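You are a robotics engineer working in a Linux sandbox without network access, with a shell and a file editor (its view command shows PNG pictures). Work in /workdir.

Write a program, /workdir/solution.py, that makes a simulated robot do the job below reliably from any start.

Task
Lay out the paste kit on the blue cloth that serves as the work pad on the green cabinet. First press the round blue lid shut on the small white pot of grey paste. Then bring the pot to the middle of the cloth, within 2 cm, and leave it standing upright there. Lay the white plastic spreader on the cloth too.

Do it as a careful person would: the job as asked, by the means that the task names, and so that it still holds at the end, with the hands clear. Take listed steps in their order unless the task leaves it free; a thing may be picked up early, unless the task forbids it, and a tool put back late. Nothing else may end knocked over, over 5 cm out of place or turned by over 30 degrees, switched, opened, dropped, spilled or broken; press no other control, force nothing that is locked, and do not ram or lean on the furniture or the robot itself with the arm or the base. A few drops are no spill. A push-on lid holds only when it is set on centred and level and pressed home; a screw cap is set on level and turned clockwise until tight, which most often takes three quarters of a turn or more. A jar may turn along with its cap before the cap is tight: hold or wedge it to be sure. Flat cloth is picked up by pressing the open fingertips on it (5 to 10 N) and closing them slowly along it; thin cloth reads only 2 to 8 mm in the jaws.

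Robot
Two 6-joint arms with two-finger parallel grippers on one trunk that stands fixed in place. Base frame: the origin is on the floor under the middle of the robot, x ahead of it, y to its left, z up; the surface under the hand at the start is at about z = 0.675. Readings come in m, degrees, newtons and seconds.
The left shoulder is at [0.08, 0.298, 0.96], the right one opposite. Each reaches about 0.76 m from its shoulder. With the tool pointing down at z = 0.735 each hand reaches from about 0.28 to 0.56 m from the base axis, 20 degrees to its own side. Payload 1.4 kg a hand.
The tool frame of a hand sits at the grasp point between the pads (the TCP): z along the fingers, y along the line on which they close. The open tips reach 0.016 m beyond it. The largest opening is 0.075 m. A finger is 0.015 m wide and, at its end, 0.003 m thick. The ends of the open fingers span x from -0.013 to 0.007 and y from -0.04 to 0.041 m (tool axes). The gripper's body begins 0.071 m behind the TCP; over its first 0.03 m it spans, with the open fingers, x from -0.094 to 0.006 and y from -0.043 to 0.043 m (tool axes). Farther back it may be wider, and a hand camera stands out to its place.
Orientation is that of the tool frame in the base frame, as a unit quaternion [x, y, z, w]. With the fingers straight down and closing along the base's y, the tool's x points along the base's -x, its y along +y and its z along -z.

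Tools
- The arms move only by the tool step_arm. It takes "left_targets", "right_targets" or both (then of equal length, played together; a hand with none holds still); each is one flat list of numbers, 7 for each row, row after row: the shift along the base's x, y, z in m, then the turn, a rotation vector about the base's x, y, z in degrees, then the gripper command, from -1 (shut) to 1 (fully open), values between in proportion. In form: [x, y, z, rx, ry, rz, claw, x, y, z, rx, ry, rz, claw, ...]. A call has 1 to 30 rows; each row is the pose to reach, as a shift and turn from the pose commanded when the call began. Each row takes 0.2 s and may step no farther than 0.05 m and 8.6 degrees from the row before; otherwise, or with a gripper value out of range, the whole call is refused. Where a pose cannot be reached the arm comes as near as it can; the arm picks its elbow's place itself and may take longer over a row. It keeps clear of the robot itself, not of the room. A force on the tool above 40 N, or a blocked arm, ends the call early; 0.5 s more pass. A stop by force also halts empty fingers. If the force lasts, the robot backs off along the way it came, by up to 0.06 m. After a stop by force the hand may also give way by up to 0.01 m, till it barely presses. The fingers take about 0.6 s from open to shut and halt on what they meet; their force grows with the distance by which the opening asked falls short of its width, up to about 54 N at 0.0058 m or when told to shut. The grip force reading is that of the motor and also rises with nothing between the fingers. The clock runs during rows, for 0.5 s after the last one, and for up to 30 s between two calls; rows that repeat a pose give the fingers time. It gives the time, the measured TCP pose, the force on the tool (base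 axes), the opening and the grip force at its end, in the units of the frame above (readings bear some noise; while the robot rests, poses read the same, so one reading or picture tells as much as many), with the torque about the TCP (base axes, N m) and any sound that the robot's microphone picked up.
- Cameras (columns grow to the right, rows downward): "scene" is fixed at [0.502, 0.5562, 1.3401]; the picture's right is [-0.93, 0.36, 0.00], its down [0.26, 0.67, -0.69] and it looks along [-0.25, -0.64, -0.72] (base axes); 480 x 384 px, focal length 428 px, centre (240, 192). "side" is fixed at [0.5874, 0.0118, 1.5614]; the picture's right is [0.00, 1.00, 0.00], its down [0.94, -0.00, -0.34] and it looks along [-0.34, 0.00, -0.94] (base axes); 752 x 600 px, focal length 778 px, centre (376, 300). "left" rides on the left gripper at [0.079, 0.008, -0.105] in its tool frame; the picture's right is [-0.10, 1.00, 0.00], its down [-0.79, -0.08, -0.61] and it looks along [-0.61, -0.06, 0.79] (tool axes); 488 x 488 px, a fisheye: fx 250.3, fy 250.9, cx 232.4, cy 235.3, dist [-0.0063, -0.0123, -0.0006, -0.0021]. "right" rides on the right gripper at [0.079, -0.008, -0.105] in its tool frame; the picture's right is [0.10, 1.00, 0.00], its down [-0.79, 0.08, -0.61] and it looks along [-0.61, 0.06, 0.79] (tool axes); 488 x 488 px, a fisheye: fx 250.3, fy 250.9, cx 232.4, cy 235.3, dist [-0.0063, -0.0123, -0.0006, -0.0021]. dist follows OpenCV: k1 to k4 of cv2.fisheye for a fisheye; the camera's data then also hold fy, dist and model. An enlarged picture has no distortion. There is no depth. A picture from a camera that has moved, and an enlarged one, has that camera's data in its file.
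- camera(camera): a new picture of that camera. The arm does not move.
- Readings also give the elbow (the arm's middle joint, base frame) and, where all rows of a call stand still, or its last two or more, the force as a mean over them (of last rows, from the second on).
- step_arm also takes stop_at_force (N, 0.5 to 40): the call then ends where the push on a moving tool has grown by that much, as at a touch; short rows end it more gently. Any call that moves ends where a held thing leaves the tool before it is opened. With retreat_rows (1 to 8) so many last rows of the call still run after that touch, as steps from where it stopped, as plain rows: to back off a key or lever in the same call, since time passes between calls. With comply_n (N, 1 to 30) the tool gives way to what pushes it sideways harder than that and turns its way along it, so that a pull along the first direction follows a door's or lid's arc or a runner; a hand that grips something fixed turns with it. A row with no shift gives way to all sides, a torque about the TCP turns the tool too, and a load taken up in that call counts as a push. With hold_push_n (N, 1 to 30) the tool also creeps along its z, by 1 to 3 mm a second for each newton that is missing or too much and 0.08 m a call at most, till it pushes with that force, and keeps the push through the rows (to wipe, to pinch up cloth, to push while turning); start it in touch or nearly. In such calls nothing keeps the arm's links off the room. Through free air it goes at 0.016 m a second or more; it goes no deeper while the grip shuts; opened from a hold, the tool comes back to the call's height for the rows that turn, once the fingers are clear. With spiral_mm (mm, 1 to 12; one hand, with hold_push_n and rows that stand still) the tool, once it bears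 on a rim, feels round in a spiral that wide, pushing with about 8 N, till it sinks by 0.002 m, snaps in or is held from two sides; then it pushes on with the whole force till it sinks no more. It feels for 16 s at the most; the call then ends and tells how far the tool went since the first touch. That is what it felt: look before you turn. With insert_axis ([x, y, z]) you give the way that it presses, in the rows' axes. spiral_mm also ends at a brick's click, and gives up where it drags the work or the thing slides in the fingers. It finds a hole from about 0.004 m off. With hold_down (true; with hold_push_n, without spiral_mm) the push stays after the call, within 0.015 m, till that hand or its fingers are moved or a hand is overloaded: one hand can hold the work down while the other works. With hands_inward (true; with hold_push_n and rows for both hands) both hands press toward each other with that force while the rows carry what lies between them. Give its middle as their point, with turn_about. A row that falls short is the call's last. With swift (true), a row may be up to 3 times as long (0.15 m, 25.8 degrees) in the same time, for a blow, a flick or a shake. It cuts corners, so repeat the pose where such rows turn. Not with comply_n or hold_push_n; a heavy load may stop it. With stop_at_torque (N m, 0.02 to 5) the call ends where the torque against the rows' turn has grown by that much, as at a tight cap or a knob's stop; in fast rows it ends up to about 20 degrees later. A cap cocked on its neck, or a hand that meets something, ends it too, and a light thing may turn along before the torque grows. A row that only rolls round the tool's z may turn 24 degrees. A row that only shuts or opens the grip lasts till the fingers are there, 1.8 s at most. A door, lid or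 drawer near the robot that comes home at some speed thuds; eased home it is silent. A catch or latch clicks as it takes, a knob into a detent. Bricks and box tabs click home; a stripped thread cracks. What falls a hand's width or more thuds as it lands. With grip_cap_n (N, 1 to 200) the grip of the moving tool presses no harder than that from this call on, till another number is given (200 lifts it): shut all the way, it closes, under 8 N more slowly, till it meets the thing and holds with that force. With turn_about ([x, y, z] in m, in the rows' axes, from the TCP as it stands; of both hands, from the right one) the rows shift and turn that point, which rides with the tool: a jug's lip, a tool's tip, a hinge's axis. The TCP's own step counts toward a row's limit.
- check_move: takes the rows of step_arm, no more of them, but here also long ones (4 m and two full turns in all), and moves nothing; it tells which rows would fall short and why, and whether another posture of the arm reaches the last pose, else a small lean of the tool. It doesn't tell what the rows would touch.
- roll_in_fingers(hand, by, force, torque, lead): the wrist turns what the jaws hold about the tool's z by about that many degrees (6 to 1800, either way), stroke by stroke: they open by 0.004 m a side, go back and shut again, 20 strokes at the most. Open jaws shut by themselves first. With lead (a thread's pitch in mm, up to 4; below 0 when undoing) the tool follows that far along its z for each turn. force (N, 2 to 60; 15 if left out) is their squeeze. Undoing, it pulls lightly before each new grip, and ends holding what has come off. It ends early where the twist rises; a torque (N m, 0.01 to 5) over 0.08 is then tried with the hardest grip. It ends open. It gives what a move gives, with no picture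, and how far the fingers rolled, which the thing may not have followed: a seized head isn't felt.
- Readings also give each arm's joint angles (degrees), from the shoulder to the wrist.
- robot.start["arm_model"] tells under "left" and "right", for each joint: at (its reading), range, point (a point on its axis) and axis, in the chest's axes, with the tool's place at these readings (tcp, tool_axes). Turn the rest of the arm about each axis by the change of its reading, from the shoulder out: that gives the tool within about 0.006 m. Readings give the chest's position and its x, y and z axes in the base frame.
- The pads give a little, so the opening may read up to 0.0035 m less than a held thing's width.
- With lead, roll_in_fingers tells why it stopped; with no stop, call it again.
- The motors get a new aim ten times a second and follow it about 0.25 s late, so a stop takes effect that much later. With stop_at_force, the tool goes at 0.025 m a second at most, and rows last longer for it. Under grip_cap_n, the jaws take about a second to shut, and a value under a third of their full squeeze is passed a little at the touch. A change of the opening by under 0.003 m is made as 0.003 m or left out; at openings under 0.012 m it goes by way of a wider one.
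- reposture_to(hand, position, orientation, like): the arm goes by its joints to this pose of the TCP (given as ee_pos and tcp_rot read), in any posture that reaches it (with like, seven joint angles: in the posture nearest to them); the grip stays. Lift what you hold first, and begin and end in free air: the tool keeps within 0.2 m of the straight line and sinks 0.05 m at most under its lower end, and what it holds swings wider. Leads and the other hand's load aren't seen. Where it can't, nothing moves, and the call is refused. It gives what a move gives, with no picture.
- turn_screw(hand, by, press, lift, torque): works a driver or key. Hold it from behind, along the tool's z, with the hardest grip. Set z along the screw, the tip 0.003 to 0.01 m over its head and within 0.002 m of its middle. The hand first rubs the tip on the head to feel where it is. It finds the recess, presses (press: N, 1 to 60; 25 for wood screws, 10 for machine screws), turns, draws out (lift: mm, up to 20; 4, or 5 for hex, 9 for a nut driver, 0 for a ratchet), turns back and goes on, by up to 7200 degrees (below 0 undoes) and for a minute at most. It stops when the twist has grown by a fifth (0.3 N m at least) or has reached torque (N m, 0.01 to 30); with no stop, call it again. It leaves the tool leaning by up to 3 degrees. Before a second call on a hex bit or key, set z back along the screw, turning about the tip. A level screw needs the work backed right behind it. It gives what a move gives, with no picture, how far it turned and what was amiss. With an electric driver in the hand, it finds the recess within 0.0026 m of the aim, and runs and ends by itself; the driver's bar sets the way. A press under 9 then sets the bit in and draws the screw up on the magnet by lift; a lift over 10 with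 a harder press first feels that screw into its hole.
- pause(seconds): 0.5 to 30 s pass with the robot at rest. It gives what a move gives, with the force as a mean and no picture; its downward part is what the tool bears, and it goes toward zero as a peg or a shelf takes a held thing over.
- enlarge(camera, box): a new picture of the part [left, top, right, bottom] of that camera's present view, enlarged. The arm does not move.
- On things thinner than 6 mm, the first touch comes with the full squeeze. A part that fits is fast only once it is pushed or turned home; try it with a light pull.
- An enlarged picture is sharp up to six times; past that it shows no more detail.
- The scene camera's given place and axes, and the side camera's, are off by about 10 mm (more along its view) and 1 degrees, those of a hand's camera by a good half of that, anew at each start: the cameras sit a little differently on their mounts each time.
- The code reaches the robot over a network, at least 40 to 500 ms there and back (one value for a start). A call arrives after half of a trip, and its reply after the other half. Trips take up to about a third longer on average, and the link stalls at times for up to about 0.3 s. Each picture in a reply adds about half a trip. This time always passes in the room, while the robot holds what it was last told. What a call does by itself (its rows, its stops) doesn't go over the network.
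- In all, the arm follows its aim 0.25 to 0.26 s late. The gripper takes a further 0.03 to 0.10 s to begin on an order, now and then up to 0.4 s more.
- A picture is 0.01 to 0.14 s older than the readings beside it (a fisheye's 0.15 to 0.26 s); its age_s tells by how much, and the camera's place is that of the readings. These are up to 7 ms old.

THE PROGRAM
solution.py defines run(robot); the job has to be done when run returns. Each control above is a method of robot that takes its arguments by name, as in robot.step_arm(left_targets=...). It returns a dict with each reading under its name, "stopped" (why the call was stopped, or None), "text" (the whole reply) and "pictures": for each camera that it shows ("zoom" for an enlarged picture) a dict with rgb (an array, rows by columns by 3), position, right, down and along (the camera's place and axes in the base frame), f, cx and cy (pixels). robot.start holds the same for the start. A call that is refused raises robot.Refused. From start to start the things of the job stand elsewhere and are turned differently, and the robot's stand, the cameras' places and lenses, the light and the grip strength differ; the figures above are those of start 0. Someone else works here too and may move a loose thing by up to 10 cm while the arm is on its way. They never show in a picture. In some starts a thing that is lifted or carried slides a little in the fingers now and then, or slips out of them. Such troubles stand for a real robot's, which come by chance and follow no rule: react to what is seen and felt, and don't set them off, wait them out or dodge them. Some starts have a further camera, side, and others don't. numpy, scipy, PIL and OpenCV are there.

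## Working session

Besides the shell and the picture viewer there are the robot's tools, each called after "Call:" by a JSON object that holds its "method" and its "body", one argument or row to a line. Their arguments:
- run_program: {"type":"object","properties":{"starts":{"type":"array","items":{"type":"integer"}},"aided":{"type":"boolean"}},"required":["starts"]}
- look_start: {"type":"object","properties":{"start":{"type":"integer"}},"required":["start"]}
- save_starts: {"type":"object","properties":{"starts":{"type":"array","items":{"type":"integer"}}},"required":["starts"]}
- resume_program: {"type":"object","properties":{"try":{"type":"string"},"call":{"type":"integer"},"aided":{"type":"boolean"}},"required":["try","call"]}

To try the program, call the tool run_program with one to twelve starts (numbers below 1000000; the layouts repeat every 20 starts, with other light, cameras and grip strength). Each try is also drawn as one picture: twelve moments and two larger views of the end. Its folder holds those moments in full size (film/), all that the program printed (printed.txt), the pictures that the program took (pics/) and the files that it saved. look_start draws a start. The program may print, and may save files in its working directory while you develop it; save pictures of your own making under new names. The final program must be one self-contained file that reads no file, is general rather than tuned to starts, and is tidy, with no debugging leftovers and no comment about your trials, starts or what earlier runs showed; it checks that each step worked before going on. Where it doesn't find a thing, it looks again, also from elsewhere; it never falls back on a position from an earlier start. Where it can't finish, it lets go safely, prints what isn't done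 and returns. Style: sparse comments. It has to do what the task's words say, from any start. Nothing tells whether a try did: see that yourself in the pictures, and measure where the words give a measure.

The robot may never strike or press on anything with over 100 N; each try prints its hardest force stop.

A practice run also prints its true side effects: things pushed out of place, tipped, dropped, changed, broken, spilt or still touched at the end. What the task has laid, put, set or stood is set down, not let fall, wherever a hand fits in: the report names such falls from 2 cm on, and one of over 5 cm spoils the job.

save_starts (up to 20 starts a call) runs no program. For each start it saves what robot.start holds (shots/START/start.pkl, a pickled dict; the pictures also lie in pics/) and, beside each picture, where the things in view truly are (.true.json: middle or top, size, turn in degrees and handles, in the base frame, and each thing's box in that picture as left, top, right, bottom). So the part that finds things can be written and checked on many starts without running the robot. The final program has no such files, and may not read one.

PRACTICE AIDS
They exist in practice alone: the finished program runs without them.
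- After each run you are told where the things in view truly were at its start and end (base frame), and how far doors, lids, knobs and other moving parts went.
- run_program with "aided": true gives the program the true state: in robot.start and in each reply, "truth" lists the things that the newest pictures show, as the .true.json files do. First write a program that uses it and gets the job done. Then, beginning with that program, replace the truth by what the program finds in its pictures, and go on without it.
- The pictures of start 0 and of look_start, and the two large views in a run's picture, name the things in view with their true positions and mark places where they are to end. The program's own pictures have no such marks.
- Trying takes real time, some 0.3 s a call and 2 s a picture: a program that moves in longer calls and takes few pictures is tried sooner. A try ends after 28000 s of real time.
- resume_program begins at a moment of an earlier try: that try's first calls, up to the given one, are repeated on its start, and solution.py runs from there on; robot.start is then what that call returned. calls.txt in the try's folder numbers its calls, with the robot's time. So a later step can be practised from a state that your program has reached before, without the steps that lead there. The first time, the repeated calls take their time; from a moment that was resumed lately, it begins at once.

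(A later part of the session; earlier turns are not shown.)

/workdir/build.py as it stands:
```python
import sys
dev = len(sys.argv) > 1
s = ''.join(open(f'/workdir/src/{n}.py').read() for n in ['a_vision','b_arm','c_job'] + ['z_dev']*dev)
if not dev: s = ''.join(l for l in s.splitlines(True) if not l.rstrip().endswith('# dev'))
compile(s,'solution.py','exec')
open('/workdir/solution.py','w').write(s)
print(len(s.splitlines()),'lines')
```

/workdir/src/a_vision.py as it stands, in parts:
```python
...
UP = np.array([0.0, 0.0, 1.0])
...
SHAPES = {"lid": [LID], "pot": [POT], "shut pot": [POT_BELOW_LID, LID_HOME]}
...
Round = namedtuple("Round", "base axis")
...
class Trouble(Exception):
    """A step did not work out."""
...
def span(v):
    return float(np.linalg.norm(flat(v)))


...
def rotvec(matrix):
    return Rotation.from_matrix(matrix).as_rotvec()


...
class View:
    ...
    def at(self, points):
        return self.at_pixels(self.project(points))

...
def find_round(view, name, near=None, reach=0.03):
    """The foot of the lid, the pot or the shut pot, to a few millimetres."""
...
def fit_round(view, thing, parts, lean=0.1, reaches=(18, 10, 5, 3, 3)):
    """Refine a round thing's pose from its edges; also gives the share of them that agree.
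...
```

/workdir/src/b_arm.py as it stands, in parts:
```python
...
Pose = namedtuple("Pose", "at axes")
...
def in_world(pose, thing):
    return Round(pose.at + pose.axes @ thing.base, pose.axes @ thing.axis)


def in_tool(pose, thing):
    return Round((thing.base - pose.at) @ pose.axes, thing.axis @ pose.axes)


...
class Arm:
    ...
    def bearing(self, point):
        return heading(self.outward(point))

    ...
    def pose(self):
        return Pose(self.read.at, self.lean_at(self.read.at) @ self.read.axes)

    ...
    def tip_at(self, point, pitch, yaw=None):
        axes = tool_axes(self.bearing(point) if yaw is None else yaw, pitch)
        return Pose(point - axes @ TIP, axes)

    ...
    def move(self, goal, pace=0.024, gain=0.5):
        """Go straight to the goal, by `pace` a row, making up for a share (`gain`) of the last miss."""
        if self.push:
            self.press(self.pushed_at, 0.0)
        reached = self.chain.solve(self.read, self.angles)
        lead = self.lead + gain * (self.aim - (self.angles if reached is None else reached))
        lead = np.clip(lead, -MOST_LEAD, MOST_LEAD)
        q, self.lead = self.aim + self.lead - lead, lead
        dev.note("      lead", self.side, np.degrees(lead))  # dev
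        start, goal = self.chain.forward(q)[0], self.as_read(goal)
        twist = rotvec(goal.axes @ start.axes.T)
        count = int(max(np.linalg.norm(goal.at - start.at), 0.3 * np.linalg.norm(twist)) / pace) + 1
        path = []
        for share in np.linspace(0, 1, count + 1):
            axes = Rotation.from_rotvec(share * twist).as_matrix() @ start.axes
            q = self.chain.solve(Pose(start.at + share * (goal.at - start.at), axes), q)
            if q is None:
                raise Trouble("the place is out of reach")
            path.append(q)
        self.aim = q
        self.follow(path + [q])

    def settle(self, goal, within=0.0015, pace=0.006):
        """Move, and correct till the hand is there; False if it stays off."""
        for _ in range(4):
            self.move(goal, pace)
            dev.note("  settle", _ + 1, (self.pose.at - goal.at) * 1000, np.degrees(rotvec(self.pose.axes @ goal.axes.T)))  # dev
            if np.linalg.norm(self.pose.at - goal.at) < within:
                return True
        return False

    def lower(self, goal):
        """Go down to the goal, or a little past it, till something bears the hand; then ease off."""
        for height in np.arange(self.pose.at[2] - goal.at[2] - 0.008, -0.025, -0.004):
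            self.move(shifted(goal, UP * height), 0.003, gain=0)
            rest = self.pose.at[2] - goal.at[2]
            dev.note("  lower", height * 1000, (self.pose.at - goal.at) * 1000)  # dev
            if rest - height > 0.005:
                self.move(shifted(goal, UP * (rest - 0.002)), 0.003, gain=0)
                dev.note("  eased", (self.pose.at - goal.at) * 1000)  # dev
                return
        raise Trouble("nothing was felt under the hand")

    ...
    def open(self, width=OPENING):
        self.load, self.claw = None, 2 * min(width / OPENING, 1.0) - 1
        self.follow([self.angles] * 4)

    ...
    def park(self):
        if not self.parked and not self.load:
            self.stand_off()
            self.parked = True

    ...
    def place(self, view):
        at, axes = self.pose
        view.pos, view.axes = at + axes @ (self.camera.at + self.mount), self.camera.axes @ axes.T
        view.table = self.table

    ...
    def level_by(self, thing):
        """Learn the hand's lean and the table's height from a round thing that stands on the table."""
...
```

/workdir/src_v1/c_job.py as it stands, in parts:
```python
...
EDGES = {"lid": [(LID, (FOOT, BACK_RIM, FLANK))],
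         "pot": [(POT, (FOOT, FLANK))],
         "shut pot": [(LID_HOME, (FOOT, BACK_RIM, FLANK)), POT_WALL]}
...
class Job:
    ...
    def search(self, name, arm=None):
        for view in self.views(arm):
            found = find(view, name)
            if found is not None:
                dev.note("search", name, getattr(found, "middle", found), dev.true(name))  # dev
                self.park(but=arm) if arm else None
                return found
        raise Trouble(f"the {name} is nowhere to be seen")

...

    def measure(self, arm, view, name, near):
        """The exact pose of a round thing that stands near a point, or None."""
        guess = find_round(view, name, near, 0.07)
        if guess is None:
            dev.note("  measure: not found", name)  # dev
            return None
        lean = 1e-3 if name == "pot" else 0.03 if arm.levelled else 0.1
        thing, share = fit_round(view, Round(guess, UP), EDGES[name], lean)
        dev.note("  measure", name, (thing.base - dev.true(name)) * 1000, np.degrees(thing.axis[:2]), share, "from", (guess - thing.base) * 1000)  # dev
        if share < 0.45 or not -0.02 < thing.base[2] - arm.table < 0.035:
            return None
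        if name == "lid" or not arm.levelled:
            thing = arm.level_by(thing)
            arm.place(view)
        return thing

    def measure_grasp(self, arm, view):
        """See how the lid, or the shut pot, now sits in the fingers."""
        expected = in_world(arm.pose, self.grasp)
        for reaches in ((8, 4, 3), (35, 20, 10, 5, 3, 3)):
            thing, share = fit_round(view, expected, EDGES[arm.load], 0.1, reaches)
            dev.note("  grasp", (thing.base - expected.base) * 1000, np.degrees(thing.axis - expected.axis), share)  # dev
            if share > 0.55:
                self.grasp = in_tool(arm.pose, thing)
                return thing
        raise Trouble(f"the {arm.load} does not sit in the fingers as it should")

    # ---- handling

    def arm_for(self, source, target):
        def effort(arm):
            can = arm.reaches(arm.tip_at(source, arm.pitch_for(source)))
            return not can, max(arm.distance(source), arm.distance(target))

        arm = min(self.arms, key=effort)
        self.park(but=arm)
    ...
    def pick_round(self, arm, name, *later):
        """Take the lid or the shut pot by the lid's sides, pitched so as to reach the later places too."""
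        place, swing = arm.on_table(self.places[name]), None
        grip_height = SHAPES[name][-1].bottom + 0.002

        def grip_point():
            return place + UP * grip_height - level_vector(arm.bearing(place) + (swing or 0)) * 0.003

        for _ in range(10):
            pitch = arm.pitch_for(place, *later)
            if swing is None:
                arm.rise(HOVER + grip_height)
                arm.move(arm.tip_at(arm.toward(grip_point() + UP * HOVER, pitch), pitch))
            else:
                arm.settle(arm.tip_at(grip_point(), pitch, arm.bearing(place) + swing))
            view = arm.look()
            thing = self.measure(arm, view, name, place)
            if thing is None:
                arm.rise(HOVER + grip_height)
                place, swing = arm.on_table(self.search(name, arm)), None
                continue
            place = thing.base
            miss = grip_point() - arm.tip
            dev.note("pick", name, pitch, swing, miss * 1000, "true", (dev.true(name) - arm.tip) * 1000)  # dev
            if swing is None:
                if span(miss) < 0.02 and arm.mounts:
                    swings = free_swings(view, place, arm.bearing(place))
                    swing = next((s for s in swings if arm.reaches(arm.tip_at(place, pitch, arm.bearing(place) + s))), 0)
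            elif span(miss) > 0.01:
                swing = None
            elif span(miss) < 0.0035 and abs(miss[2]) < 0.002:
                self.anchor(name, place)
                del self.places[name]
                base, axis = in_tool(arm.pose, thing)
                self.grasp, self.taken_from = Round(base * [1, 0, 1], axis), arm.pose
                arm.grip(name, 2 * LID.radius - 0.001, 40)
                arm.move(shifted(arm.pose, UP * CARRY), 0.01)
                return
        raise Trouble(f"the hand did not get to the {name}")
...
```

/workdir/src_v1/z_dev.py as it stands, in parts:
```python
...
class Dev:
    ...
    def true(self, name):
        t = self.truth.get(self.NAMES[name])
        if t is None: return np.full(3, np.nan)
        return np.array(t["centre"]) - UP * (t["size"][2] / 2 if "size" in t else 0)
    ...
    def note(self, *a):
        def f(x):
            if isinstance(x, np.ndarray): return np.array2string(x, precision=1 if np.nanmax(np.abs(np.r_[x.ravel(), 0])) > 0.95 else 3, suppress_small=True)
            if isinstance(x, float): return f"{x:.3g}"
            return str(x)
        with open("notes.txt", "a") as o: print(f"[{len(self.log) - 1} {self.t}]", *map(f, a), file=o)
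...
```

```bash
cd /workdir && python3 - <<'E'
p='src/b_arm.py'; s=open(p).read()
old=s[s.index("    def settle("):s.index("    def lower(")]
new='''    def settle(self, goal, within=0.0015, pace=0.006):
        """Move, and correct till the hand is there; False if it is held up, and then it stops pushing."""
        leads = []
        for _ in range(5):
            self.move(goal, pace)
            dev.note("  settle", _ + 1, (self.pose.at - goal.at) * 1000, np.degrees(rotvec(self.pose.axes @ goal.axes.T)), "lead", np.degrees(self.lead))  # dev
            leads.append(self.lead)
            if np.linalg.norm(self.pose.at - goal.at) < within:
                return True
        if self.pose.at[2] - goal.at[2] > 0.001:
            self.aim, self.lead = self.aim + self.lead - leads[0], leads[0]
            self.move(Pose(np.r_[goal.at[:2], self.pose.at[2]], goal.axes), pace, gain=0)
            dev.note("  unwound", (self.pose.at - goal.at) * 1000)  # dev
        return False

'''
s=s.replace(old,new)
s=s.replace("""        dev.note("      lead", self.side, np.degrees(lead))  # dev\n""","")
open(p,'w').write(s)

p='src/c_job.py'; s=open(p).read()
old=s[s.index("    def measure(self"):s.index("    # ---- handling")]
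new='''    def measure(self, arm, view, name, near):
        """The exact pose of a round thing that stands near a point, or None."""
        lean = 1e-3 if name == "pot" else 0.03 if arm.levelled else 0.1
        guesses = (find_round(view, name, near, 0.07), near)
        fits = [fit_round(view, Round(guess, UP), EDGES[name], lean) for guess in guesses if guess is not None]
        thing, share = max(fits, key=lambda fit: fit[1])
        dev.note("  measure", name, (thing.base - dev.true(name)) * 1000, np.degrees(thing.axis[:2]), np.array([f[1] for f in fits]), "from near", (near - thing.base) * 1000)  # dev
        if share < 0.5 or not -0.02 < thing.base[2] - arm.table < 0.035:
            return None
        if name == "lid" or not arm.levelled:
            thing = arm.level_by(thing)
            arm.place(view)
        return thing

    def measure_grasp(self, arm, view):
        """See how the lid, or the shut pot, now sits in the fingers."""
        expected = in_world(arm.pose, self.grasp)
        fits = [fit_round(view, expected, EDGES[arm.load], 0.1, reaches)
                for reaches in ((8, 4, 3), (35, 20, 10, 5, 3, 3))]
        thing, share = max(fits, key=lambda fit: fit[1])
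        dev.note("  grasp", (thing.base - expected.base) * 1000, np.degrees(thing.axis - expected.axis), np.array([f[1] for f in fits]))  # dev
        if share < 0.55:
            raise Trouble(f"the {arm.load} does not sit in the fingers as it should")
        self.grasp = in_tool(arm.pose, thing)
        return thing

'''
s=s.replace(old,new)
s=s.replace("""                arm.settle(arm.tip_at(grip_point(), pitch, arm.bearing(place) + swing))
""","""                free = arm.settle(arm.tip_at(grip_point(), pitch, arm.bearing(place) + swing))
""")
s=s.replace("""            elif span(miss) < 0.0035 and abs(miss[2]) < 0.002:""","""            elif span(miss) < 0.0035 and (-0.002 if free else -0.006) < miss[2] < 0.002:""")
s=s.replace("""        grip_height = SHAPES[name][-1].bottom + 0.002
""","""        grip_height = SHAPES[name][-1].bottom + 0.0025
""")
s=s.replace("""                self.park(but=arm) if arm else None
""","""                self.park(but=arm)
""")
open(p,'w').write(s)
E
python3 build.py dev
```

```text
1106 lines
```

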